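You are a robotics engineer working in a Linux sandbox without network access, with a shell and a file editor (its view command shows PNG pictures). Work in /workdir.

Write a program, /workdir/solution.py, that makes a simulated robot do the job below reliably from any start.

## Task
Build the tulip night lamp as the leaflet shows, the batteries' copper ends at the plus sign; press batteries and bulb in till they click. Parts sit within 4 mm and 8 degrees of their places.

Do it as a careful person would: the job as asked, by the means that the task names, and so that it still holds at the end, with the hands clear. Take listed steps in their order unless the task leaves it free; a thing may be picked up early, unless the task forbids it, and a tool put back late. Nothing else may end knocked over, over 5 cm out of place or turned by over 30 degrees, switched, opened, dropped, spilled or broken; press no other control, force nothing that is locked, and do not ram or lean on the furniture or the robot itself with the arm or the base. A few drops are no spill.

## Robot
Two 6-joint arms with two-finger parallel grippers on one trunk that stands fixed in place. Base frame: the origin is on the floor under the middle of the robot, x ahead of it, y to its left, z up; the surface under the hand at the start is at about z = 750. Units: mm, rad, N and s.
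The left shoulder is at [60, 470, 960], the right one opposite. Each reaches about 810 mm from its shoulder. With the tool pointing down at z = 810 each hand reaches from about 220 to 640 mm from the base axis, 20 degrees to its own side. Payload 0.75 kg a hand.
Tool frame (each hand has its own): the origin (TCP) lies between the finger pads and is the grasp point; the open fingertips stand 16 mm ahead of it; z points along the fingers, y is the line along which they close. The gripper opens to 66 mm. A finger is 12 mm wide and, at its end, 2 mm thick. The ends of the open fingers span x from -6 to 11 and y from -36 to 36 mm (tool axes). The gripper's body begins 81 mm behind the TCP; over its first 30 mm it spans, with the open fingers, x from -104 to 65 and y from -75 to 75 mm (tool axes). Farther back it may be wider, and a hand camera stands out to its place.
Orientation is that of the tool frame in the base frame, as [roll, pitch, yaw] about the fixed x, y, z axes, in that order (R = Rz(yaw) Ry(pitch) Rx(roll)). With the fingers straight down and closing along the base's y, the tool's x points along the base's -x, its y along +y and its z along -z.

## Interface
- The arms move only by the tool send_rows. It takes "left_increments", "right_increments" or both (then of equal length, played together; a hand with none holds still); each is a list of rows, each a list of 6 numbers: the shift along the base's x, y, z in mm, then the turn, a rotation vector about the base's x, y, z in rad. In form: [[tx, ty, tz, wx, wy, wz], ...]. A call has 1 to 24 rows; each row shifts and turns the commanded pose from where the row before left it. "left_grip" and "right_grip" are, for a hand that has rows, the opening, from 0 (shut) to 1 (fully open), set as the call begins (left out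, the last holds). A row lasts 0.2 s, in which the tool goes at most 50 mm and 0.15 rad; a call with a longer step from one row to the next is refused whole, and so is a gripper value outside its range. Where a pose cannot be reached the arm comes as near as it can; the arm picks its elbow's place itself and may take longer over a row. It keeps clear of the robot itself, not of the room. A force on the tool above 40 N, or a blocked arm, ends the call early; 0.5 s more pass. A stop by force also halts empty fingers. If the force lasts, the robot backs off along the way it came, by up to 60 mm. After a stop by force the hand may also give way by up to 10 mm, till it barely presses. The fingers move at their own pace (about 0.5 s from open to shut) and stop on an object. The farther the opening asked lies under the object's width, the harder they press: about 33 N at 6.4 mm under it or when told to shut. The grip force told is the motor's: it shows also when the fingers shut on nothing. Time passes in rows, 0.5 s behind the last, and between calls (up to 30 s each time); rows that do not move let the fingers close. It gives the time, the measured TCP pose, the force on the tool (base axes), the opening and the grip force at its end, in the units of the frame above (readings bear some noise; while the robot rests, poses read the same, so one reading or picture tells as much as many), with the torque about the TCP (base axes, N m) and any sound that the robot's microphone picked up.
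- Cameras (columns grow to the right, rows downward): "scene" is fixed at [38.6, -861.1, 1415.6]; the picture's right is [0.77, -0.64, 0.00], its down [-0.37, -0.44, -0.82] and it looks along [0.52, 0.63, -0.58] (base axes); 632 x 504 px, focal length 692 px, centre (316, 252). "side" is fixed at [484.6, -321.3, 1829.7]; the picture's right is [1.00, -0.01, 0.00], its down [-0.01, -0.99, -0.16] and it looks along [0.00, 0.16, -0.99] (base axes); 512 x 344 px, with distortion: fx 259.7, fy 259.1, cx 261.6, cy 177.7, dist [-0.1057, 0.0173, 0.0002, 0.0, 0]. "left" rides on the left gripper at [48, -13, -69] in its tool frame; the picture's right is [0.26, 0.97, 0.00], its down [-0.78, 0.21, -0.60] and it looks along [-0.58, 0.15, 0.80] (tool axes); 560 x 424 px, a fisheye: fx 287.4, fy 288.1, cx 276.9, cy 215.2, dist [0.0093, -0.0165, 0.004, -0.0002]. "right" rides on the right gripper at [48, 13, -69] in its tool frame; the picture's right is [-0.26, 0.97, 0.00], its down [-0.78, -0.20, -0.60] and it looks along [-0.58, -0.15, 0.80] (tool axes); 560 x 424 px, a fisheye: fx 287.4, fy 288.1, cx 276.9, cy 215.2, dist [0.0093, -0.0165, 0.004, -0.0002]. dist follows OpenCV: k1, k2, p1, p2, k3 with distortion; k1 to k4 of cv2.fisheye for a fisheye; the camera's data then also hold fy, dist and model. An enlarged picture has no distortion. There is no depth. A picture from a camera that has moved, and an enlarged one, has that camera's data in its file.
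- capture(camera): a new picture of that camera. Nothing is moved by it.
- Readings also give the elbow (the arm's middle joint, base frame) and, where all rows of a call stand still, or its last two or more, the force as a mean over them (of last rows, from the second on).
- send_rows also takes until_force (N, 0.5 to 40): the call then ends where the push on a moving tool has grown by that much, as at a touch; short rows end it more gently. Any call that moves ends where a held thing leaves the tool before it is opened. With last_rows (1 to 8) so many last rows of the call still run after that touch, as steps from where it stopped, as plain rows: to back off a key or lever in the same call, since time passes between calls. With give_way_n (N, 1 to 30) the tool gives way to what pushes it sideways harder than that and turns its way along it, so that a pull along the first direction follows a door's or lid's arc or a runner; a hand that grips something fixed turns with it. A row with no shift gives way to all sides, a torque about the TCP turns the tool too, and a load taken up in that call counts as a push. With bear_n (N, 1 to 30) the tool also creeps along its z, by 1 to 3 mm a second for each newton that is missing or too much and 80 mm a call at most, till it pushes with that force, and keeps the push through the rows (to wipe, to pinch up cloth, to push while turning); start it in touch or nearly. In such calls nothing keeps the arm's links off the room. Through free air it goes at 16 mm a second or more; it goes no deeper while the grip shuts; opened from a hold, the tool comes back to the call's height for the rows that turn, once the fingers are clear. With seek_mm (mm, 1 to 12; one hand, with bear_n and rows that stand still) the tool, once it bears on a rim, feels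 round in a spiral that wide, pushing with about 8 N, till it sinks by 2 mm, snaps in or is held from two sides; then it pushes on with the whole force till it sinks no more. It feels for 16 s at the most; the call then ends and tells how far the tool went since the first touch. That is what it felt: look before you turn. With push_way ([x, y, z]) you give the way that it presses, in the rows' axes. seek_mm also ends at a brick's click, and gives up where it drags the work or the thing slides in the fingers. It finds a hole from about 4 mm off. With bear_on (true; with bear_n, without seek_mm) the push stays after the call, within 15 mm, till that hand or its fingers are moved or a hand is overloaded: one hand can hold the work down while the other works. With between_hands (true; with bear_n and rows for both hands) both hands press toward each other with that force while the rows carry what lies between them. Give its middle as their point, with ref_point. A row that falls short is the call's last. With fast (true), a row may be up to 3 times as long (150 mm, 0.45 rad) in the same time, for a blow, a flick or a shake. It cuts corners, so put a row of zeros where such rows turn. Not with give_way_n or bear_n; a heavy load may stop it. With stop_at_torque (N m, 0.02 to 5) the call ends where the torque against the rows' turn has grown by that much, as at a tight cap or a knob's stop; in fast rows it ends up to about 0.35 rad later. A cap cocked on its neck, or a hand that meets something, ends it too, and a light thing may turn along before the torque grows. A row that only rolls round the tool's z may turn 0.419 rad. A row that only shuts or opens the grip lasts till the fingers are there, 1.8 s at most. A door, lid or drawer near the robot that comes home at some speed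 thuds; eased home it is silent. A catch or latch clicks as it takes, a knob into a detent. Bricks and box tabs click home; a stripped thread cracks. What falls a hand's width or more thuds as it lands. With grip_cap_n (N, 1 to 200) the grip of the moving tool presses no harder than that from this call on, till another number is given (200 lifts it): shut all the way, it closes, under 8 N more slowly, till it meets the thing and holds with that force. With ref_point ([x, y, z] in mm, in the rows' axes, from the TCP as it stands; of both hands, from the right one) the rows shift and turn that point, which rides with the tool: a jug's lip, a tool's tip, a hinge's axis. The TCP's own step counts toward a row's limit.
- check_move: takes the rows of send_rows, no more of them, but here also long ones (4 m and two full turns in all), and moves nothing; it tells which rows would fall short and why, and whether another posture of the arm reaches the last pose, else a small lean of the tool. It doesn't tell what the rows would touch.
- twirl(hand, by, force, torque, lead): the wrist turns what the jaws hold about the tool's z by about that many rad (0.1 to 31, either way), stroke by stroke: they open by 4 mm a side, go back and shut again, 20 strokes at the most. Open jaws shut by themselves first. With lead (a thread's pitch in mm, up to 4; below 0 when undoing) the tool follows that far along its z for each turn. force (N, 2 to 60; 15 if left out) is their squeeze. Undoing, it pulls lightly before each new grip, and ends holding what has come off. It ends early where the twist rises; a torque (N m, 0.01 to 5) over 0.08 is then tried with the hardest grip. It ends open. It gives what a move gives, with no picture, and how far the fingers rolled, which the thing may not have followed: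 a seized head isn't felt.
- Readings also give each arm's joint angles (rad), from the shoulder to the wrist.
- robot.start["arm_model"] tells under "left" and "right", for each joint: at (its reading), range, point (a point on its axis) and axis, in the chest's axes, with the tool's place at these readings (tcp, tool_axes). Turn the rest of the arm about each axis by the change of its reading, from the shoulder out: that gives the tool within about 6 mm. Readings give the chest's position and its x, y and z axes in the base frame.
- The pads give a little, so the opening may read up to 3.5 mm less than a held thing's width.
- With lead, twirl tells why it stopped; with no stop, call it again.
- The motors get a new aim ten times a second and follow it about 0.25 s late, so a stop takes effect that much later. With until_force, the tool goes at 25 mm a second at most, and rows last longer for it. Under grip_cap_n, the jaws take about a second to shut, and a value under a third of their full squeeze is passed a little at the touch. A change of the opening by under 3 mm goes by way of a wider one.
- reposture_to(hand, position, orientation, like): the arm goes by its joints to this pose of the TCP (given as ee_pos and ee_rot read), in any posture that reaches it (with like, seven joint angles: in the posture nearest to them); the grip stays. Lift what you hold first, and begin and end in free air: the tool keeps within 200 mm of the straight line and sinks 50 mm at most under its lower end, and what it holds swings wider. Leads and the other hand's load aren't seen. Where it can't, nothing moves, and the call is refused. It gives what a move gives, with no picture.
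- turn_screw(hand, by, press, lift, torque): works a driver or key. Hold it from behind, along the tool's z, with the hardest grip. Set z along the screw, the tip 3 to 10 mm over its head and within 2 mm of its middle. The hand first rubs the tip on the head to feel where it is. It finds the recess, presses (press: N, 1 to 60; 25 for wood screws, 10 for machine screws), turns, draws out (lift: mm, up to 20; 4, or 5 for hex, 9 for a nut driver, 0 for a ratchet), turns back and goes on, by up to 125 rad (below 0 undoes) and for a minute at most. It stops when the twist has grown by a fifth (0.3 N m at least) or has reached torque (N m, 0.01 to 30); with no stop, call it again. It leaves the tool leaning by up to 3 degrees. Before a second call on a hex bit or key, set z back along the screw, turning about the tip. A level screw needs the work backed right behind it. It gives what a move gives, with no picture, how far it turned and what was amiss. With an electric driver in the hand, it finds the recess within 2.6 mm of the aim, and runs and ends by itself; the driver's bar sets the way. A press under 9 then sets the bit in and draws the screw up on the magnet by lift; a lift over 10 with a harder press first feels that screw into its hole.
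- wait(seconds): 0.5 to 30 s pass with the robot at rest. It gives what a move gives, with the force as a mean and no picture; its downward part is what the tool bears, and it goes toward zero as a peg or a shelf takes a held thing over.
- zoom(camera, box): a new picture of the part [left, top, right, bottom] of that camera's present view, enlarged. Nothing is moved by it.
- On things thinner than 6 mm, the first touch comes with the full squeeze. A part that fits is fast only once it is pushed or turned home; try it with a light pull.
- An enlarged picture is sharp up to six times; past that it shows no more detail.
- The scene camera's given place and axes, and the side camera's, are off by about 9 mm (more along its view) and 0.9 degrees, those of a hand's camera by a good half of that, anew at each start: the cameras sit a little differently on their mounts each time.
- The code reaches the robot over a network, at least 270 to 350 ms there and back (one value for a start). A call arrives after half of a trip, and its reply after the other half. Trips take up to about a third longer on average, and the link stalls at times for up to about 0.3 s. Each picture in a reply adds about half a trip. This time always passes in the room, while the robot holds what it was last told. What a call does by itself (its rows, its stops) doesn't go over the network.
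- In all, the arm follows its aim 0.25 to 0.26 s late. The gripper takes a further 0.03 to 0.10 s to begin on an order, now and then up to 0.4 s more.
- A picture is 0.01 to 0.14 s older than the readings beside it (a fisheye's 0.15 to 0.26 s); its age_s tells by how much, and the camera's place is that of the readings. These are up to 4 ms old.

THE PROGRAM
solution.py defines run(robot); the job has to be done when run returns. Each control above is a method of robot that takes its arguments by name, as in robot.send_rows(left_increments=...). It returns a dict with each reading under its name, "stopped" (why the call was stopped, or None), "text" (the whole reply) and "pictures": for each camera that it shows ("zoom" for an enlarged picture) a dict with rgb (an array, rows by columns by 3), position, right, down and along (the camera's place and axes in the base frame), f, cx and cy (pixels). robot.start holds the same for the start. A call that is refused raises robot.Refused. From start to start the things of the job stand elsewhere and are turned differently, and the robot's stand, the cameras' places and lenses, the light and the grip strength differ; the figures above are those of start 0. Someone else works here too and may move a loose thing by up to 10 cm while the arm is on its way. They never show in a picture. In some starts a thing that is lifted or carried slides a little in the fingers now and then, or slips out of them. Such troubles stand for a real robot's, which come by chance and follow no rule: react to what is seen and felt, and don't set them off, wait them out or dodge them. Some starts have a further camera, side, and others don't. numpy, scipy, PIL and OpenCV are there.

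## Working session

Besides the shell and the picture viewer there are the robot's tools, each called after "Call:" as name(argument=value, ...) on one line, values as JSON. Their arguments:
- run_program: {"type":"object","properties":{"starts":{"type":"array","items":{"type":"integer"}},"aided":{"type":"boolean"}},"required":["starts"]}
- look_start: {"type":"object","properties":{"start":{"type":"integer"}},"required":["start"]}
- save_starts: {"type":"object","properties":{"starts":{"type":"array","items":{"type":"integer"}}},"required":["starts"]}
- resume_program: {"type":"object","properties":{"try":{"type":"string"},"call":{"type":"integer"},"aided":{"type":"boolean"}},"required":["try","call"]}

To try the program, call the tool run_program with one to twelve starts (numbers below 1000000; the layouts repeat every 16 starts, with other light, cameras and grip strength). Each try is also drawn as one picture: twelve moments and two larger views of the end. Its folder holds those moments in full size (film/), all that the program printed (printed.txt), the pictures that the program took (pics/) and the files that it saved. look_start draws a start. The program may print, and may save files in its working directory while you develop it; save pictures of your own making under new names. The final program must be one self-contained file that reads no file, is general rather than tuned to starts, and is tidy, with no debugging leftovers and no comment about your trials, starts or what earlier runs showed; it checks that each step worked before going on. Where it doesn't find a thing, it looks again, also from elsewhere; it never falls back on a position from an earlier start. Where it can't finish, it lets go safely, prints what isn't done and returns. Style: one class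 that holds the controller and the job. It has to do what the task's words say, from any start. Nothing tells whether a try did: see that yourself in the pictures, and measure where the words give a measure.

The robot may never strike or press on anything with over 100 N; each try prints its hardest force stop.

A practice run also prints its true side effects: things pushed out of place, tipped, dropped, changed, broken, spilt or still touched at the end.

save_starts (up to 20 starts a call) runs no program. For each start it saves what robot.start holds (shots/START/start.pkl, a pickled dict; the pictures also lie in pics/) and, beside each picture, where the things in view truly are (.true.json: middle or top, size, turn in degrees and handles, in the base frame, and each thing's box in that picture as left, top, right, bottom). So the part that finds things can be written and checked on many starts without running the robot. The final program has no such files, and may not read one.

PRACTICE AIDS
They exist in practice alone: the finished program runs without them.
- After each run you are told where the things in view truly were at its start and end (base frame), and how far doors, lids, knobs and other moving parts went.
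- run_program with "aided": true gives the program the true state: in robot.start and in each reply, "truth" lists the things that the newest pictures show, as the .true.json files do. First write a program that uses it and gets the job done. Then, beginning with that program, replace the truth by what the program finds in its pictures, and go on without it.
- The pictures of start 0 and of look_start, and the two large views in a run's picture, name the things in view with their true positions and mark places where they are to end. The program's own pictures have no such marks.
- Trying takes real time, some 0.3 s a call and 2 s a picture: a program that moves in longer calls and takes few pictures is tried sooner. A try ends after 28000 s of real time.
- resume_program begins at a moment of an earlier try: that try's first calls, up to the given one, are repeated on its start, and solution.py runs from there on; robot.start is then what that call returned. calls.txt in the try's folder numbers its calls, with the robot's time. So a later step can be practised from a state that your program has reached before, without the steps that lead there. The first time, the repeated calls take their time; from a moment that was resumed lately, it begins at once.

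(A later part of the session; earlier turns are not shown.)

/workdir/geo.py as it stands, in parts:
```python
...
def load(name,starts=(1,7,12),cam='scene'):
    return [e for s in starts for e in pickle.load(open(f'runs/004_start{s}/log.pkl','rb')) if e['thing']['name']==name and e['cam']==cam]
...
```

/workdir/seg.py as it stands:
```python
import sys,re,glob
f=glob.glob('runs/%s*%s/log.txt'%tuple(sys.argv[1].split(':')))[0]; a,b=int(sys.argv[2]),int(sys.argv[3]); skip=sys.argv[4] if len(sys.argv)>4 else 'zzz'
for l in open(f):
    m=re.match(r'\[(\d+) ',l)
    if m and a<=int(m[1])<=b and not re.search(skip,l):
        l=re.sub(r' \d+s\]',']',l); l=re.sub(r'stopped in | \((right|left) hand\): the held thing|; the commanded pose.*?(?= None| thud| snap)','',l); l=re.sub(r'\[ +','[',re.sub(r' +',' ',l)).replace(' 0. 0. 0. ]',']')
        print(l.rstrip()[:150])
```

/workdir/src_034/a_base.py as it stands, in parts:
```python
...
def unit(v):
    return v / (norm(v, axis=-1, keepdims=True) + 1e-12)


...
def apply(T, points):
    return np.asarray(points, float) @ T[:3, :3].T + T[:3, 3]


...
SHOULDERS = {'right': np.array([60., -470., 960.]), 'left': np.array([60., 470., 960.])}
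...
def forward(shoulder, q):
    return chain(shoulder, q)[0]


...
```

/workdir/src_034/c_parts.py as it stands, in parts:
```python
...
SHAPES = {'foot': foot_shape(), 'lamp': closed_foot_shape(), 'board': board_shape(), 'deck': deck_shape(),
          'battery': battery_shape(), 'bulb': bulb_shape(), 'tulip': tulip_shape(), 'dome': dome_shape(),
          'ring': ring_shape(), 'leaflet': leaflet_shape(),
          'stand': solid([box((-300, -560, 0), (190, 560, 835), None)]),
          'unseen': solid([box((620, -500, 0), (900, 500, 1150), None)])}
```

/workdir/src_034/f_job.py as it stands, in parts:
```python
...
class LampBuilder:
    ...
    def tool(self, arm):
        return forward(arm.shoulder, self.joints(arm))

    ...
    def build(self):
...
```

```bash
cd /workdir; python3 seg.py 034:157 461 526 | cut -c1-170 | grep -v "fit track" | head -90
```

```text
[461] mv r [261.4 -50.8 177.1 -12.1 -10.5 -109.7] -> [416.5 -26.8 1011. ] F [-5.3 -7.2 -3.4] gap 24.6 g2.2
[462] mv r [261.4 -50.8 177.1 -12.1 -10.5 -109.7] -> [520. -67.5 1007.4] F [2. 3.1 0.2] gap 24.5 g1.9
[463] fit held ring 0.79 moved [0.1 -0.1 -0.4 0.3 0.6 0.3] vs [3.2 -4. 9. ]
[464] mv r [-1.3 -4.4 -11. 4.7 -1.5 -2.3] -> [521.3 -74.4 979.9] F [10. 11.7 1.9] gap 24.5 g2.1
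[465] mv r [-2.7 2.4 16.6 1.2 -1.3 0.5] -> [519.9 -71.7 996.4] F [10.8 10.3 2.1] gap 24.5 g1.7
[466] mv r [-2.1 0.6 -4.2] -> [517.6 -71.5 992.1] F [9.7 11.5 1.9] gap 24.5 g1.4
[467] fit held ring 0.75 moved [0.1 -0. -0. 0.4 -0.3 -0.3] vs [3.2 -4.9 1.6]
[468] mv r [-0.3 1. -9.] -> [516. -70.3 982.4] F [9.9 9.6 1.2] gap 24.5 g1.5
[469] mv r [2.9 -1.3 6.9 -0.4 0.4 -0.1] -> [518.9 -71.2 1002.6] F [5.9 7.2 2.1] gap 24.5 g1.4
[470] mv r [-1.5 0.4 -18.6] -> [517.3 -71.4 972.4] F [9. 9.6 2.1] gap 24.5 g1.6
[471] mv r [1.5 -0.4 17. 0. 0.2 -0.1] -> [518.3 -72.1 992.7] F [9.1 8.8 3.2] gap 24.5 g1.7
[472] mv r [-0.9 1.7 -9.3] -> [517.2 -70.2 982. ] F [8.6 8.8 2.6] gap 24.5 g2.0
[473] fit held ring 0.78 moved [0. 0. 0. -0.2 -0.2 0.1] vs [2.7 -4.6 0.5]
[474] mv r [-2.9 0.2 -3.5] -> [515.2 -70.5 975. ] F [9.6 10.4 2.6] gap 24.5 g1.9
[475] mv r [-0.9 0.6 3.5] -> [514.5 -69.7 978.5] F [-0.2 -1.6 -3.3] gap 24.5 g1.5
[476] mv r [-0.2 -0.2 -3.5] -> [514.5 -69.7 977.7] F [10. 10.5 1.4] gap 24.5 g2.1
[477] mv r [-0.2 -0.2 -3.1] -> [513.9 -70.2 973.6] F [8.6 10.7 2. ] gap 24.5 g1.7
[478] mv r [0.5 0.3 -2.2] -> [514.2 -69.5 974. ] F [6.5 7.1 1.3] gap 24.5 g1.1
[479] mv r [0.1 -0.4 -2.6] -> [514.4 -70.1 971.2] F [8.9 9.5 2.1] gap 24.5 g1.8
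[480] fit held ring 0.80 moved [0.8 0.4 0.5 1.8 -8.1 -2.4] vs [2.7 -5.1 1.4]
[480] stage 21 [-0.7 0.7 21.1] [2.1 -8.3]
[481] mv r [-0. 1.9 28. -1.1 1.4 0.1] -> [513.6 -68.6 1019.5] F [-7. -8.6 -3.4] gap 24.4 g1.5
[483] mv r [0. 0. 0. 0. 0. 0.] -> [513.6 -68.3 1019.4] F [-6.7 -7.7 -3.5] gap 24.4 g1.3
[484] mv r [2.2 -9.3 -31. -1.4 8.3 2.8] -> [516. -77.6 980.4] F [5.1 5.6 2.2] gap 24.4 g1.7
[485] fit held ring 0.86 moved [-0.3 -0. 0.4 -0.8 0.1 -0.8] vs [1.9 -4. 3.2]
[486] mv r [-7.4 -7.6 39.4 1. -0.9 0.2] -> [509.9 -83.2 1002.6] F [-0.4 0.7 -3. ] gap 24.4 g1.1
[487] mv r [9.1 8.4 -32.2 0.3 0.4 0.5] -> [516.9 -79.2 994.5] F [-7.6 -8. -2.8] gap 24.4 g2.3
[488] fit held ring 0.78 moved [0.1 -0.1 0. -0.6 0.1 -0.4] vs [2. -4.2 1.3]
[489] mv r [-0.4 4.2 -3.2 0.2 0. 0.6] -> [516.7 -72.9 990. ] F [-3.5 -2.8 -0.3] gap 24.4 g1.3
[490] fit held ring 0.80 moved [-0. -0.1 0. -0.3 0.2 -0.2] vs [1.8 -3.9 1.9]
[491] mv r [1.2 2.7 -11.7] -> [518.2 -70.2 979.7] F [2.8 1.4 2.8] gap 24.4 g1.6
[492] fit held ring 0.78 moved [0.1 -0.1 -0.1 -0.1 -0. -0.1] vs [2.5 -4.2 1.4]
[493] mv r [-0.4 -0.1 -2.8] -> [517.5 -70.6 966.2] F [6.2 6.8 2.7] gap 24.8 g1.8
[494] fit held ring 0.76 moved [1.4 0.2 0.2 1.7 -7.8 -2.7] vs [1.9 -4.5 1.5]
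[494] stage 21 [0.3 0.7 15.8] [1.7 -7.1]
[495] mv r [-9.4 -9.9 60.3 1. -1. 0.2] -> [509.2 -77.8 1015.6] F [0.1 -0.7 -2.3] gap 24.4 g0.8
[497] mv r [-1.1 -1.3 -4.7 -0.1 0.1 -0.2] -> [508.4 -79. 1009.7] F [10.1 10.4 3.4] gap 24.5 g1.8
[498] mv r [-219.1 -354.8 57.9 1. 19.6 2.3] -> [287.9 -432. 1095. ] F [4.8 1.2 2.5] gap 24.5 g1.3
[499] mv r [-219.1 -354.8 57.9 1. 19.6 2.3] -> [287.6 -432. 1094.7] F [4.9 1.9 2.8] gap 24.5 g1.5
[500] mv l [156.6 -459.2 -192.8 -2.2 -24.1 -46.2] -> [439. -26.5 886.8] F [-5.6 8.2 0.1] gap 66.2 g0.0
[501] fit find lamp 0.93 moved [-0.8 0.1 -1.4 -0.2 0.1 -0. ] vs [0.6 -2.9 -0. ]
[502] mv l [4.2 9.9 139.6 -22. 12.6 36.5] -> [445. -20.9 1001.4] F [3.2 -4.6 -1. ] gap 66.2 g0.1
[503] fit find dome 0.94 moved [-0.3 -1. 0.1 -0.2 -0.4 -0. ] vs [-0. -3.2 -0.3]
[504] mv l [-158.7 452.1 61.7 17.8 20.5 5.4] -> [297.2 436.7 1092.2] F [4.3 -0.8 2.6] gap 66.2 g0.0
[505] mv r [223.1 346.9 -121.1 -4.9 -11.9 1.3] -> [509.1 -95.4 980.8] F [-8.8 -8.7 -3.7] gap 24.5 g1.1
[506] mv r [223.1 346.9 -121.1 -4.9 -11.9 1.3] -> [510.3 -89.3 974.8] F [1.5 1.1 2.9] gap 24.5 g1.2
[507] fit held ring 0.88 moved [-0.7 -0. 0.9 -1. -0.1 -1.1] vs [1.6 -3.7 2.3]
[508] mv r [-8.4 -7.9 42.7 1. -1. 0.2] -> [503.8 -94.5 993. ] F [-0.8 -1.8 -3.6] gap 24.5 g1.3
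[509] mv r [5.5 9.9 -30.3 2.2 1.9 0.9] -> [506.6 -87.3 982.8] F [-7.7 -8. -2.2] gap 24.5 g1.5
[510] fit held ring 0.85 moved [-0.4 0.2 0.2 0.3 -1.5 -2.8] vs [1. -3.8 2.5]
[511] mv r [-5.9 -5.4 35.7 1. -1. 0.2] -> [504.2 -89.4 994.8] F [7.1 8.8 2.2] gap 24.5 g1.5
[512] mv r [-193.4 55.3 -217.7 -3.2 1.5 39.2] -> [312.8 -36.9 835.1] F [0.3 1.5 2.3] gap 24.5 g0.9
[513] mv r [-193.4 55.3 -217.7 -3.2 1.5 39.2] -> [309.2 -36.5 806.3] F [2.2 -0.1 2.5] gap 24.5 g1.3
[514] mv r [-1.2 1.2 -4.8] -> [308.3 -36.2 801.4] F [1.6 -1.1 1.9] gap 24.5 g1.1
[515] mv r [-1.1 1.2 -4.8] -> [306.9 -35. 796.6] F [-0.3 -0.3 2.7] gap 24.5 g1.1
[516] mv r [0.3 1.2 -4.8] -> [306.3 -36. 789.1] F [-1.7 -3.6 1.6] gap 24.5 g1.2
[517] mv r [0.9 1.1 -4.4] -> [306.4 -35.4 784.7] F [-2.2 -4.3 1.6] gap 24.5 g1.4
[518] mv r [0.9 1.1 -4.4] -> [306.7 -34.5 780.2] F [-1.2 -6.3 1.9] gap 24.5 g1.7
[519] mv r [0.6 1.1 -4.4] -> [307.1 -33.7 774.9] F [-2.5 -5.8 1.9] gap 24.5 g1.7
[520] mv r [0.2 1. -4.2] -> [307.7 -32.5 772.4] F [-2.6 -6. 3.5] gap 24.5 g1.0
[521] mv r [-0.5 1.2 -4.7] -> [308.5 -30.8 769.3] F [-4.1 -6.3 6.2] gap 24.7 g2.2
[522] mv r [-0.9 0.9 -3.7] -> [308.5 -30.7 769.3] F [-5.3 -10.9 11.4] gap 24.5 g1.3
[523] mv r [-0.9 0.9 -3.7] -> [308.8 -30.2 769.1] F [-8.8 -19.1 18.9] gap 24.4 g0.5
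[524] mv r [1.5 -4.6 6.6 -0.5 -0.1 0.5] -> [308.7 -30.1 769.1] F [-2.6 -4.6 12.7] gap 24.1 g0.1
[525] mv r [0. 0. 0. 0. 0. 0.] -> [310.2 -31.6 770.1] F [0.1 0.1 0.5] gap 48.1 g0.0
[526] mv r [2.9 7.7 59.5 1.9 -0.7 -0. ] -> [308.7 -30.6 804.2] F [0.6 -0.7 -3.3] gap 48.1 g0.0
[526] placed False
```

```bash
cd /workdir; python3 seg.py 034:170 511 572 | cut -c1-170 | grep -v "fit track" | head -80
```

```text
[511] fit held ring 0.79 moved [0.2 -0.2 -0.1 -0. -0.1 -0.2] vs [0.3 3.3 1.4]
[512] mv r [0.2 1.4 -12.9] -> [586.7 -224.6 975.8] F [11.3 5.8 2.1] gap 24.6 g1.8
[513] fit slid ring 0.81 moved [-0.1 0.1 0.1 0. -0.9 0.1] vs [0.4 3.8 1.5]
[514] mv r [1.8 -1.7 6.3 -0.7 1.6 0.6] -> [589.1 -225.1 988.5] F [10.1 5.1 3. ] gap 24.6 g1.6
[515] mv r [-1.8 0.2 -12.1] -> [587.3 -225.3 968.6] F [12.8 6.8 2.3] gap 24.6 g1.7
[516] mv r [1. -0.8 13.5 0.1 -0.2 -0.1] -> [588.2 -225.5 984.1] F [11.6 7.4 3. ] gap 24.6 g1.3
[517] mv r [-0.8 0.9 -7.5] -> [587.1 -225.1 974.6] F [10.8 6. 2. ] gap 24.6 g1.7
[518] mv r [0. 0.9 -3.4] -> [586.7 -224.1 971.4] F [11.6 6.6 2.3] gap 24.6 g2.5
[519] mv r [0.4 -0.1 -3.7] -> [587.2 -223.5 970.1] F [12. 5.4 2.7] gap 24.6 g2.0
[520] mv r [-0.1 -0.6 -2.3] -> [587.1 -224. 967.8] F [11.2 6.5 2.8] gap 24.4 g1.3
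[521] fit held ring 0.81 moved [0.2 0.2 0.2 1. -1.6 -0.6] vs [0.4 3.2 1.6]
[521] stage 21 [-0.5 0.8 21. ] [1. -1.8]
[522] mv r [-0.5 -0.4 -2.] -> [586.4 -224.3 965.7] F [12. 6.8 2.5] gap 24.4 g1.6
[523] mv r [-0.1 -0.2 -2.] -> [586.3 -224.2 963.8] F [12. 6.8 3. ] gap 24.4 g1.7
[524] fit held ring 0.85 moved [0.5 0. 0.8 -0.3 -5.3 -1.9] vs [0.4 4.3 1.9]
[524] stage 17 [0. 0.9 17.9] [1.3 -7.1]
[525] mv r [0.6 1.8 29.4 -0.5 1.7 0.3] -> [584.6 -224.3 1009.6] F [-10.7 -6.6 -4. ] gap 24.5 g2.1
[527] mv r [0. 0. 0. 0. 0. 0.] -> [584.7 -224.1 1009.9] F [-9. -4.5 -2.9] gap 24.5 g1.4
[528] mv r [3. -4.8 -25.4 -0.3 6.9 1.4] -> [589.3 -229.9 992. ] F [1.4 1.7 2.9] gap 24.5 g1.6
[529] fit held ring 0.87 moved [-0.1 -0.1 0.3 -0.3 -0. -0.6] vs [0.3 3.3 2.4]
[530] mv r [-0.6 4.7 -9.4] -> [589.1 -224.7 980.8] F [3.2 1.1 3.1] gap 24.5 g0.8
[531] fit held ring 0.88 moved [-0. -0. 0. -0.5 0. -0. ] vs [-0. 3.6 2.2]
[532] mv r [-0.7 0.1 -6.8] -> [588.9 -224. 966.1] F [6.8 4.1 4.1] gap 24.5 g1.2
[533] mv r [-0. -2.8 14.8 0.3 -0.2 0.7] -> [588.3 -226.8 985.5] F [4.9 1.5 3. ] gap 24.5 g1.7
[534] mv r [0.3 1.8 -9.6] -> [588.5 -224.5 970.2] F [5. 3.1 2.9] gap 24.5 g1.5
[535] mv r [0.3 -2.4 10.7 0.1 0. -0. ] -> [587.8 -227.9 978.4] F [6.4 3.5 2.7] gap 24.5 g1.6
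[536] mv r [1.5 -0.3 2.6 -0.4 -0.4 -0.4] -> [590.7 -227.6 988.2] F [4.2 1.8 2.5] gap 24.5 g1.0
[537] mv r [-1.9 2.2 -10.9] -> [589.5 -225.2 960.9] F [11.4 5.8 3.4] gap 24.5 g1.0
[538] mv r [-1.3 -0.2 19.9 1.1 -0.3 0.1] -> [587.6 -225.9 992.7] F [-6.6 -3.6 -3.1] gap 24.5 g1.1
[539] mv r [0.8 1.1 -18.3] -> [588.6 -223.5 962.4] F [12.7 6.6 3.3] gap 24.2 g1.1
[540] mv r [1. -4.7 18.5 -0.6 -0.5 -0.1] -> [589. -228.8 993.9] F [-10.1 -5.4 -4.6] gap 24.2 g1.2
[541] mv r [-0.3 3.3 -16.6] -> [589.4 -225.8 964.5] F [11.8 6.4 2.5] gap 24.2 g1.4
[542] mv r [-1.2 0.2 16.3 0.6 0.2 0.3] -> [587.6 -225.3 987.5] F [4.8 2.6 1. ] gap 24.2 g0.6
[543] mv r [0.7 0.7 -13.7] -> [589.1 -224.6 967.2] F [12.3 5.9 2.3] gap 24.2 g0.5
[544] mv r [-8. -3.9 46.6 0.7 -1.3 0.3] -> [582.4 -226.4 1008.8] F [-2.6 -0.8 -3.7] gap 24.2 g1.2
[545] mv r [8.7 -2.4 -42.8 -1.6 2. -0.9] -> [587.9 -230.7 991.8] F [-1. -1.1 1.8] gap 24.2 g2.0
[546] fit held ring 0.66 moved [1.4 0.1 1.7 -0.7 -5.7 -2.8] vs [1.6 3. 0.3]
[547] mv r [-1.9 -0.9 3.2 -0.2 0.4 -0.1] -> [586.1 -230.8 991.2] F [-12.1 -6.7 -5.3] gap 24.2 g0.9
[548] mv r [-297.8 -204.3 92.1 1.7 6.3 0.6] -> [292.5 -427.4 1088.4] F [5.3 0.8 2.5] gap 24.2 g0.6
[549] mv l [148.1 -528.9 -164.9 -6.9 -38.2 -60.4] -> [437.5 -99.4 920.9] F [-0.7 0.5 1. ] gap 66.3 g0.0
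[550] fit find lamp 0.91 moved [0.2 1.9 0.4 0.2 0.8 -2.5] vs [-0.7 5.5 1.1]
[551] mv l [-27.9 43.2 155.2 0.4 -4.5 -2.8] -> [413.9 -61.6 1053.7] F [5.7 -8.4 0.7] gap 66.3 g0.0
[552] fit find dome 0.93 moved [-1.4 -0.6 0.6 -0.6 -0.8 3.5] vs [-0.6 5.2 1.5]
[553] mv l [-124.6 493.9 14.1 4.9 40.2 63.1] -> [293.2 440.8 1094.3] F [4.8 -0.1 3.2] gap 66.3 g0.0
[554] mv r [285.3 196.6 -117.4 -2.7 1.2 3.9] -> [574.2 -238.9 967.4] F [5.1 1.8 4.4] gap 24.2 g1.3
[555] fit slid ring 0.78 moved [-1.7 0.1 2.5 0.4 -0.6 -4.6] vs [0.1 3.4 2.6]
[556] mv r [-12. -5.6 38.2 0.3 -0.7 -0.1] -> [564.3 -242.5 981.5] F [4.7 2.1 -2.6] gap 24.2 g1.0
[557] mv r [12.1 7.4 -20.9 0.7 -1.6 3.9] -> [575.2 -238.1 980.2] F [7. 3.9 3.1] gap 24.2 g1.0
[558] fit held ring 0.81 moved [-0.7 -0. 0.8 -0.1 0.9 -1.9] vs [-1.2 3.7 2.9]
[559] mv r [-2.6 -1.1 11.3 -0.2 0.4 -0.1] -> [572.2 -238.3 995.7] F [-11.6 -6.1 -4.1] gap 24.2 g1.1
[560] mv r [-171.1 10.9 -206.6 -0.3 0.6 38.3] -> [405.8 -228.8 818.5] F [1.4 1.1 2.4] gap 24.2 g1.2
[561] mv r [-171.1 10.9 -206.6 -0.3 0.6 38.3] -> [402.8 -228.8 797.5] F [1.4 -0.2 3.1] gap 24.2 g0.9
[562] mv r [-1.1 1.2 -4.8] -> [401.4 -227.9 791.8] F [1.7 0.7 2.2] gap 24.2 g1.0
[563] mv r [0.3 1.2 -4.7] -> [399.8 -227.7 786. ] F [0.1 -1.4 2.5] gap 24.2 g1.3
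[564] mv r [1.1 1.1 -4.5] -> [399.5 -228.3 779.9] F [-2.1 -3.3 3. ] gap 24.2 g1.9
[565] mv r [1.1 1.1 -4.3] -> [399.8 -227.6 775.5] F [-4.5 -4.1 2.4] gap 24.2 g0.8
[566] mv r [1.1 1.1 -4.3] -> [401. -227. 770.6] F [-4.1 -3.5 2.4] gap 24.2 g1.3
[567] mv r [0.8 1.1 -4.2] -> [401.9 -226.6 766.9] F [-6.6 -4.3 4.5] gap 24.2 g1.1
[568] mv r [-0.1 1.1 -4.3] -> [402.4 -226.5 766.7] F [-8.4 -7.2 14. ] gap 24.1 g0.9
[569] mv r [-0.5 1.1 -4.3] -> [402.9 -226.3 766.7] F [-16.8 -14.7 25.4] gap 24.1 g0.8
[570] mv r [-2.6 -6.3 4.6 -0.8 0.5 -1.1] -> [402.7 -226.3 766.7] F [-4.9 -2.6 16.7] gap 24.1 g0.8
[571] mv r [0. 0. 0. 0. 0. 0.] -> [397.6 -220.2 767. ] F [-7.3 3.6 11.7] gap 47.0 g0.1
[572] mv r [7.2 4.2 55.4 0.9 -1.6 0.3] -> [401.6 -225.7 800.8] F [-1.1 -0.1 -3.9] gap 48.5 g0.0
[572] placed False
```

```bash
cd /workdir; cat > t9.py <<'EOF'
import pickle,glob,sys,numpy as np,build
S=build.load(); np.set_printoptions(precision=1,suppress=True,linewidth=200)
for f in sorted(sum([glob.glob('runs/%s*/views.pkl'%r) for r in sys.argv[1:]],[])):
    V=pickle.load(open(f,'rb')); rows={}
    for a,b in zip(V,V[1:]):
        if not(a['held'] and b['held']) or a['hand']!=a['held'][0][0] or not 22<a['gap']<35: continue
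        tr={t['name']:t for t in a['truth']}
        if 'pink bow ring' not in tr or 'clear dome' not in tr: continue
        r,d=tr['pink bow ring'],tr['clear dome']
        if not 945<r['centre'][2]<975 or abs(d['centre'][2]-869)>1: continue
        e=a['error']; tool=S.forward(S.SHOULDERS[a['hand']]+e[12:],a['q']+e[:6]); R=tool@b['held'][0][1]
        D=[T for k,T in b['things'] if k=='dome'][0]
        er=S.apply(R,S.SHAPES['ring'].middle)-r['centre']; ek=S.apply(D,S.Z*160)-(np.array(d['centre'])+S.Z*(160-S.SHAPES['dome'].middle[2])); em=S.apply(D,S.SHAPES['dome'].middle)-d['centre']
        ray=S.unit(R[:3,3]-a['T'][:3,3]); key=(round(a['gap']/8)*8,)+tuple(np.round(R[:3,:3].T@ray*4).astype(int)[:2])
        rows.setdefault(key,[]).append(np.r_[R[:3,:3].T@(er-ek),R[:3,:3].T@(ek-em),R[:3,:3].T@ray*10])
    for k,v in rows.items():
        if len(v)>1: v=np.array(v); print(f.split('/')[1],k[0],len(v),'ray',v[:,6:].mean(0),'bias',v[:,:3].mean(0),'sd',v[:,:3].std(0),'knob-mid',v[:,3:6].mean(0))
print(r)
EOF
python3 t9.py 033 034
```

```text
033_start139 24 8 ray [ 1.8  4.5 -8.8] bias [-0.1 -0.2  1.4] sd [1.  0.5 0.9] knob-mid [ 0.5 -0.3 -0. ]
033_start139 24 6 ray [ 1.7  9.5 -2.5] bias [  2.4  11.6 -11.7] sd [1.3 2.9 1.3] knob-mid [-0.1 -1.8  0. ]
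033_start139 24 10 ray [ 1.2  9.8 -1.3] bias [  1.2  17.  -12.5] sd [1.2 2.9 0.6] knob-mid [0.1 0.  0. ]
033_start139 24 13 ray [ 1.5 -0.4 -9.9] bias [ 0.3 -1.   1.1] sd [0.8 0.6 0.5] knob-mid [ 0.2 -0.1 -0. ]
033_start140 24 4 ray [ 2.   4.3 -8.8] bias [0.6 0.3 1. ] sd [0.1 0.3 0.6] knob-mid [-0.2  0.   0. ]
033_start141 24 4 ray [ 1.9  5.7 -8. ] bias [0.5 0.7 1.1] sd [0.4 0.3 0.3] knob-mid [0.2 0.2 0. ]
033_start143 24 5 ray [ 1.4  4.8 -8.6] bias [-0.2  0.4  1.4] sd [0.4 0.4 0.8] knob-mid [ 0.1  0.  -0. ]
033_start143 24 23 ray [ 2.5  2.6 -9.3] bias [-1.2 -0.9  3. ] sd [0.5 0.7 1.2] knob-mid [ 0. -0. -0.]
033_start143 24 5 ray [-0.8 -7.9 -6.1] bias [-0.5 -0.7  1.4] sd [1.2 1.3 0.6] knob-mid [ 0.  -0.1 -0. ]
033_start143 24 2 ray [-1.9 -8.4 -5.1] bias [1.2 1.2 2.9] sd [0.1 0.1 0.1] knob-mid [ 0.  -0.1  0. ]
033_start143 24 6 ray [-2.3 -9.5 -2. ] bias [1.9 3.8 2.7] sd [0.6 0.7 0.3] knob-mid [-0.2 -0.   0. ]
033_start143 24 13 ray [-0.7 -2.2 -9.7] bias [ 0.1 -0.5  1.3] sd [0.4 0.5 0.5] knob-mid [ 0.3  0.4 -0. ]
033_start147 24 3 ray [-1.4 -8.1 -5.7] bias [ 0.  -0.1  1.8] sd [0.1 0.2 0.1] knob-mid [ 0.4  0.2 -0. ]
033_start148 24 3 ray [ 1.9  4.  -9. ] bias [ 0.4 -0.2  0.9] sd [0.1 0.5 0.3] knob-mid [ 0.3 -0.5  0. ]
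033_start150 32 10 ray [-7.1  1.8 -6.8] bias [-1.6  0.3  0.9] sd [0.8 0.9 0.8] knob-mid [ 0.2 -0.3  0. ]
033_start150 32 9 ray [-6.1  1.7 -7.7] bias [-1.8 -0.3  0.2] sd [0.5 0.7 0.5] knob-mid [ 0.2 -0.3  0. ]
033_start150 24 6 ray [ 1.8  5.9 -7.8] bias [0.2 0.8 0.8] sd [0.2 0.4 0.3] knob-mid [0.3 0.1 0. ]
034_start155 24 4 ray [ 1.8  4.1 -9. ] bias [0.7 0.1 0.7] sd [0.4 0.2 0.4] knob-mid [0.4 0.2 0. ]
034_start156 24 3 ray [ 0.9  4.3 -9. ] bias [-0.4  0.3  0.6] sd [0.4 0.2 0.4] knob-mid [-0.1  0.1 -0. ]
034_start157 24 2 ray [ 1.4  7.1 -6.9] bias [0.3 1.8 0. ] sd [0.1 0.1 0.3] knob-mid [ 0.3  0.1 -0. ]
034_start157 24 2 ray [ 1.1  6.7 -7.3] bias [-0.   0.9  0.8] sd [0.  0.4 0.2] knob-mid [ 0.3  0.2 -0. ]
034_start157 24 2 ray [ 0.9  5.8 -8.1] bias [0.5 0.6 0.7] sd [0.1 0.2 0.4] knob-mid [ 0.3  0.  -0. ]
034_start157 32 5 ray [-7.6  1.9 -6.2] bias [-1.1  0.2  1.5] sd [0.3 0.3 0.3] knob-mid [0.1 0.1 0. ]
034_start158 24 3 ray [ 1.6  7.8 -6. ] bias [0.  1.1 1. ] sd [0.5 0.3 0.2] knob-mid [0.2 0.  0. ]
034_start159 24 4 ray [ 2.   5.2 -8.3] bias [1.1 0.4 0.9] sd [0.2 0.3 0.4] knob-mid [0.1 0.  0. ]
034_start160 32 5 ray [-6.9  1.7 -7. ] bias [-1.6 -0.3  0.9] sd [0.4 0.3 0.3] knob-mid [-0.1  0.1  0. ]
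034_start161 24 3 ray [-1.4 -3.7 -9.2] bias [ 0.5 -0.5  2. ] sd [0.2 0.4 0.3] knob-mid [ 0.3 -0.  -0. ]
034_start161 24 5 ray [-0.3 -8.2 -5.7] bias [ 0.3 -0.3  1.8] sd [0.1 0.3 0.5] knob-mid [ 0.  0. -0.]
034_start162 32 5 ray [-4.5  1.9 -8.7] bias [ 0.2 -0.6  1.8] sd [0.2 0.3 0.3] knob-mid [ 0.2  0.  -0. ]
034_start163 24 4 ray [-1.4 -8.4 -5.2] bias [ 0.1 -0.4  1.6] sd [0.6 0.3 0.3] knob-mid [ 0.3  0.3 -0. ]
034_start164 24 4 ray [ 1.7  1.4 -9.8] bias [ 0.2 -0.5  1.7] sd [0.5 0.2 0.2] knob-mid [ 0.3 -0.6  0. ]
034_start168 24 4 ray [-2.3 -8.  -5.6] bias [ 0.4 -0.3  2. ] sd [0.3 0.2 0.3] knob-mid [ 0.3 -0.1 -0. ]
034_start170 24 2 ray [ 1.   6.4 -7.6] bias [0.6 0.8 1.1] sd [0.3 0.1 0. ] knob-mid [-0.2 -0.2  0. ]
034_start170 24 3 ray [ 0.6  5.5 -8.3] bias [0.3 0.8 1.1] sd [0.1 0.2 0.6] knob-mid [-0.5 -0.4  0. ]
034_start170 24 5 ray [-1.3 -2.9 -9.5] bias [-0.3 -1.1  1.9] sd [0.1 0.2 0.4] knob-mid [-0.5 -0.4  0. ]
{'name': 'pink bow ring', 'centre': [579.0, -229.0, 951.0], 'size': [44.0, 35.0, 15.0], 'yaw': -97.0, 'tilt': 1, 'foot_top_z': [944.0, 959.0]}
```

```bash
cd /workdir; python3 seg.py 034:155 340 358 | cut -c1-190 | head -30; echo; python3 seg.py 034:162 470 500 "fit track" | cut -c1-190 | head -50; echo;  python3 seg.py 034:168 192 202 "fit track" | cut -c1-190 | head -50
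```

```text
[340] fit track dome 0.92 moved [0.4 0.4 0.3 0.2 0.1 0.1] vs [-8.8 -2.7 0.3]
[341] mv r [-0.7 2.4 -2.5 1.7 -1. 0.9] -> [415.8 -653.1 951.2] F [0.6 -1. 2.4] gap 35.9 g0.0
[342] mv r [1.8 0.1 -4.8] -> [417.8 -653.1 946.8] F [1. -0.9 2.5] gap 35.9 g0.1
[343] mv r [-0. 0.5 -8.] -> [418.1 -653.3 938.8] F [-0.2 -0.6 2.5] gap 35.9 g0.1
[344] mv r [-0.3 0.8 -8.1] -> [418.3 -652. 930.7] F [1.9 0. 3. ] gap 35.9 g0.0
[345] mv r [-0.5 -0.6 -8.] -> [418.9 -652.4 922.5] F [1.6 -0.3 2.1] gap 35.9 g0.1
[346] mv r [0. 0. 0. 0. 0. 0.] -> [418.7 -652.7 921.8] F [0.9 -2.3 6.5] gap 15.3 g21.1
[347] mv r [3. -0.5 59. -0.6 -1.6 0.1] -> [417.6 -651.9 962.9] F [-0.3 -0.5 -5.6] gap 15.3 g20.6
[348] fit held dome 0.94 moved [1.1 -0.1 0.1 -0.2 -0.3 -0.1] vs [-8.1 -2.6 0.4]
[348] picked True
[349] ! right row 7 left the tool None F [1.2 -0.3 3.1]
[349] mv r [-91.1 394.8 101.1 -0.4 0.6 63.9] -> [421.9 -653.8 1062.6] F [1.2 -0.3 3.1] gap 0.0 g17.0
[349] lost dome [420.3 -653. 750.5]
[350] mv r [-1.2 0.6 30.8 -0.4 -0.8 -0. ] -> [420.6 -653. 1081.6] F [-0.9 2.8 -3.6] gap 0.0 g16.4
[350] placed False
[352] fit find dome 0.96 moved [-3.4 3.1 7.7 -0.3 -0.1 -0.4] vs [-8.5 -2.5 0.2]
[352] plan dome [416.9 -649.9 758.2] right cost 0.0 final lean 22 gap 36
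[353] mv r [16.2 -49.9 -5.3 20.1 -26.3 -47.1] -> [416.9 -651. 954.1] F [0.2 -0.9 2.8] gap 35.5 g0.2
[354] fit track dome 0.96 moved [-0.5 0.4 -0.1 0.2 0.2 0.1] vs [-8.6 -2.5 0.1]
[355] mv r [-0.1 -0.5 -1.6 1.7 -1.2 1.6] -> [416.5 -651.2 951.8] F [0.4 -0.5 2.9] gap 35.5 g0.0
[356] mv r [1.1 1.1 -4.7] -> [417.8 -650.7 948.2] F [1. -0.8 3. ] gap 35.5 g0.2
[357] mv r [0.2 1.2 -3.6] -> [418. -649.5 944.2] F [0.6 0.3 2.8] gap 35.5 g0.1
[358] mv r [-0.1 0. -7.2] -> [417.9 -649.1 937.1] F [0.4 -0.7 2.8] gap 35.5 g0.0

[470] mv r [1.9 5.5 -7.2] -> [443.8 -526.7 947.5] F [0.5 -0.5 2.9] gap 35.8 g0.1
[471] mv r [0. 2.8 -3.5] -> [443.2 -523.9 943.2] F [0.6 -1.6 2.9] gap 35.8 g0.1
[472] mv r [0.6 0. -7.] -> [444.3 -523.9 936.5] F [0.3 -0.8 3.1] gap 35.8 g0.0
[473] mv r [-0.6 0.1 -7.2] -> [443.6 -523.6 929. ] F [-0.4 0. 2.7] gap 35.8 g0.1
[474] mv r [0.2 -0.3 -7.] -> [443.9 -523.4 922.2] F [1.4 -0.4 2.8] gap 35.8 g0.1
[475] mv r [0. 0. 0. 0. 0. 0.] -> [443.9 -523.7 921.6] F [-1. -1. 4.3] gap 15.2 g33.1
[476] mv r [2.8 -0.4 58.3 -0.2 -1.7 -0. ] -> [443.6 -523.1 962.4] F [-0.1 -0.3 -4.8] gap 0.1 g26.2
[476] lost dome [441.2 -522.6 750.8]
[477] mv r [0. 0. 0. 0. 0. 0.] -> [443.6 -523.8 964.7] F [0.8 -0.5 -3.7] gap 36.3 g0.1
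[478] mv r [-0.7 0. 40.1 -0. 0. -0. ] -> [443.8 -523.2 1002.4] F [0.8 -0.9 -4.7] gap 36.3 g0.2
[478] picked False
[480] fit find dome 0.97 moved [4.4 3.4 7. -0.3 -0.9 0.1] vs [-7.4 -1. -0.2]
[480] plan dome [445.7 -519.2 757.8] right cost 0.5 final lean 32 gap 36
[481] mv r [48.5 -1.3 -23.3 -5.4 -12.4 -24.8] -> [442.7 -530.1 957.3] F [-0.4 -0.5 2.8] gap 35.9 g0.1
[483] mv r [1.7 9.1 -5.3 3.5 -0.4 1.5] -> [445.2 -520. 950.5] F [-0.7 -0.4 1.3] gap 35.9 g0.1
[484] mv r [-0.6 0.9 -4.7] -> [444.3 -519.8 947.3] F [0.5 -0.9 2.3] gap 35.9 g0.0
[485] mv r [0.3 1.2 -8.4] -> [445.3 -518.9 938.7] F [1.3 -0.4 2.2] gap 35.9 g0.0
[486] mv r [-0.7 0.4 -8.3] -> [444.5 -518.8 931.1] F [1.2 -0.2 2.9] gap 35.9 g0.1
[487] mv r [0.1 0.3 -9.] -> [445.1 -519.2 922.1] F [0.6 -0.5 2.3] gap 35.9 g0.0
[488] mv r [0. 0. 0. 0. 0. 0.] -> [445.1 -519. 921.7] F [0.1 -0.8 7.5] gap 14.7 g32.9
[489] mv r [2.8 0.2 57.9 0.1 -1.6 -0.1] -> [443.1 -516.4 959.5] F [1. -0.1 -5.3] gap 14.8 g32.9
[490] fit slid dome 0.96 moved [1.5 -3. -20.5 -1.1 -0.6 0.3] vs [-8. -0.9 0.1]
[490] picked True
[491] ! right row 3 left the tool None F [0.1 -0.1 1.2]
[491] mv r [36.9 338.2 132.8 2.5 -0.1 65.9] -> [447.4 -515.5 976.1] F [0.1 -0.1 1.2] gap 0.0 g25.9
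[491] lost dome [449.1 -516.3 750.3]
[492] mv r [-1.7 0.6 137.9 0.2 -0.8 0.1] -> [447.3 -513.6 1094.6] F [0.9 -0.4 -3. ] gap 0.0 g25.9
[492] placed False
[494] fit find dome 0.06 moved [6.9 11.4 -3.4 -1. -1.6 -0. ] vs [15.4 40.9 -11.2]
[496] fit detect dome 0.97 moved [17.3 -4. 1.1 -1.2 -4.6 -30. ] vs [-7.9 -0.6 0.1]
[498] fit find dome 0.97 moved [-0.1 -0.5 -0.3 -0.3 0.1 -0. ] vs [-7.8 -0.8 -0.2]
[498] plan dome [430.2 -545.2 757.8] right cost 0.5 final lean 32 gap 36
[499] mv r [31.1 27.1 -3.4 -23.2 -21.6 21.7] -> [426.9 -548.4 953.9] F [0.5 -0.9 3.2] gap 35.8 g0.1

[192] mv r [0.9 0.2 -8.1 1.1 -1.2 0.8] -> [419.5 -411.3 814.4] F [0.2 -0.5 2.3] gap 66.0 g0.0
[193] mv r [-1.1 3.6 -6.3] -> [418.1 -407.7 808.7] F [1. -0.6 3. ] gap 66.0 g0.0
[194] mv r [-0.3 1.1 -7.6] -> [418.2 -406.3 800.6] F [2.1 0. 2.3] gap 66.0 g0.0
[195] mv r [-0.3 -0.2 -7.3] -> [417.3 -406.8 791.8] F [0.6 -0.4 2.4] gap 66.0 g0.1
[196] mv r [0.6 0.3 -5.7] -> [416.7 -406.6 784.7] F [-0.7 0.3 2.5] gap 66.0 g0.1
[197] mv r [0. 0. 0. 0. 0. 0.] -> [417.3 -406.3 784.7] F [0.2 0.7 4.2] gap 55.0 g26.6
[198] ! right row 7 left the tool None F [-2.3 0.1 -0.4]
[198] mv r [7.4 0.3 56.6 0. -1.7 0.1] -> [417.3 -406.6 829.4] F [-2.3 0.1 -0.4] gap 0.0 g20.2
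[198] lost deck [416.9 -407.1 750.5]
[199] mv r [0. 0. 0. 0. 0. 0.] -> [417.6 -406.5 829.3] F [2.5 0.3 0.5] gap 65.8 g0.1
[200] mv r [2.6 -0.2 46.1 -0. -0.8 0. ] -> [416.6 -406.8 864.6] F [1.2 0.7 -3.4] gap 65.8 g0.0
[200] picked False
[202] fit find deck 0.86 moved [-0.2 1.1 8.8 0.2 -0.5 0.9] vs [1.7 0.1 1.3]
[202] plan deck [416.7 -406. 759.3] right cost 0.2 final lean 12 gap 66
```

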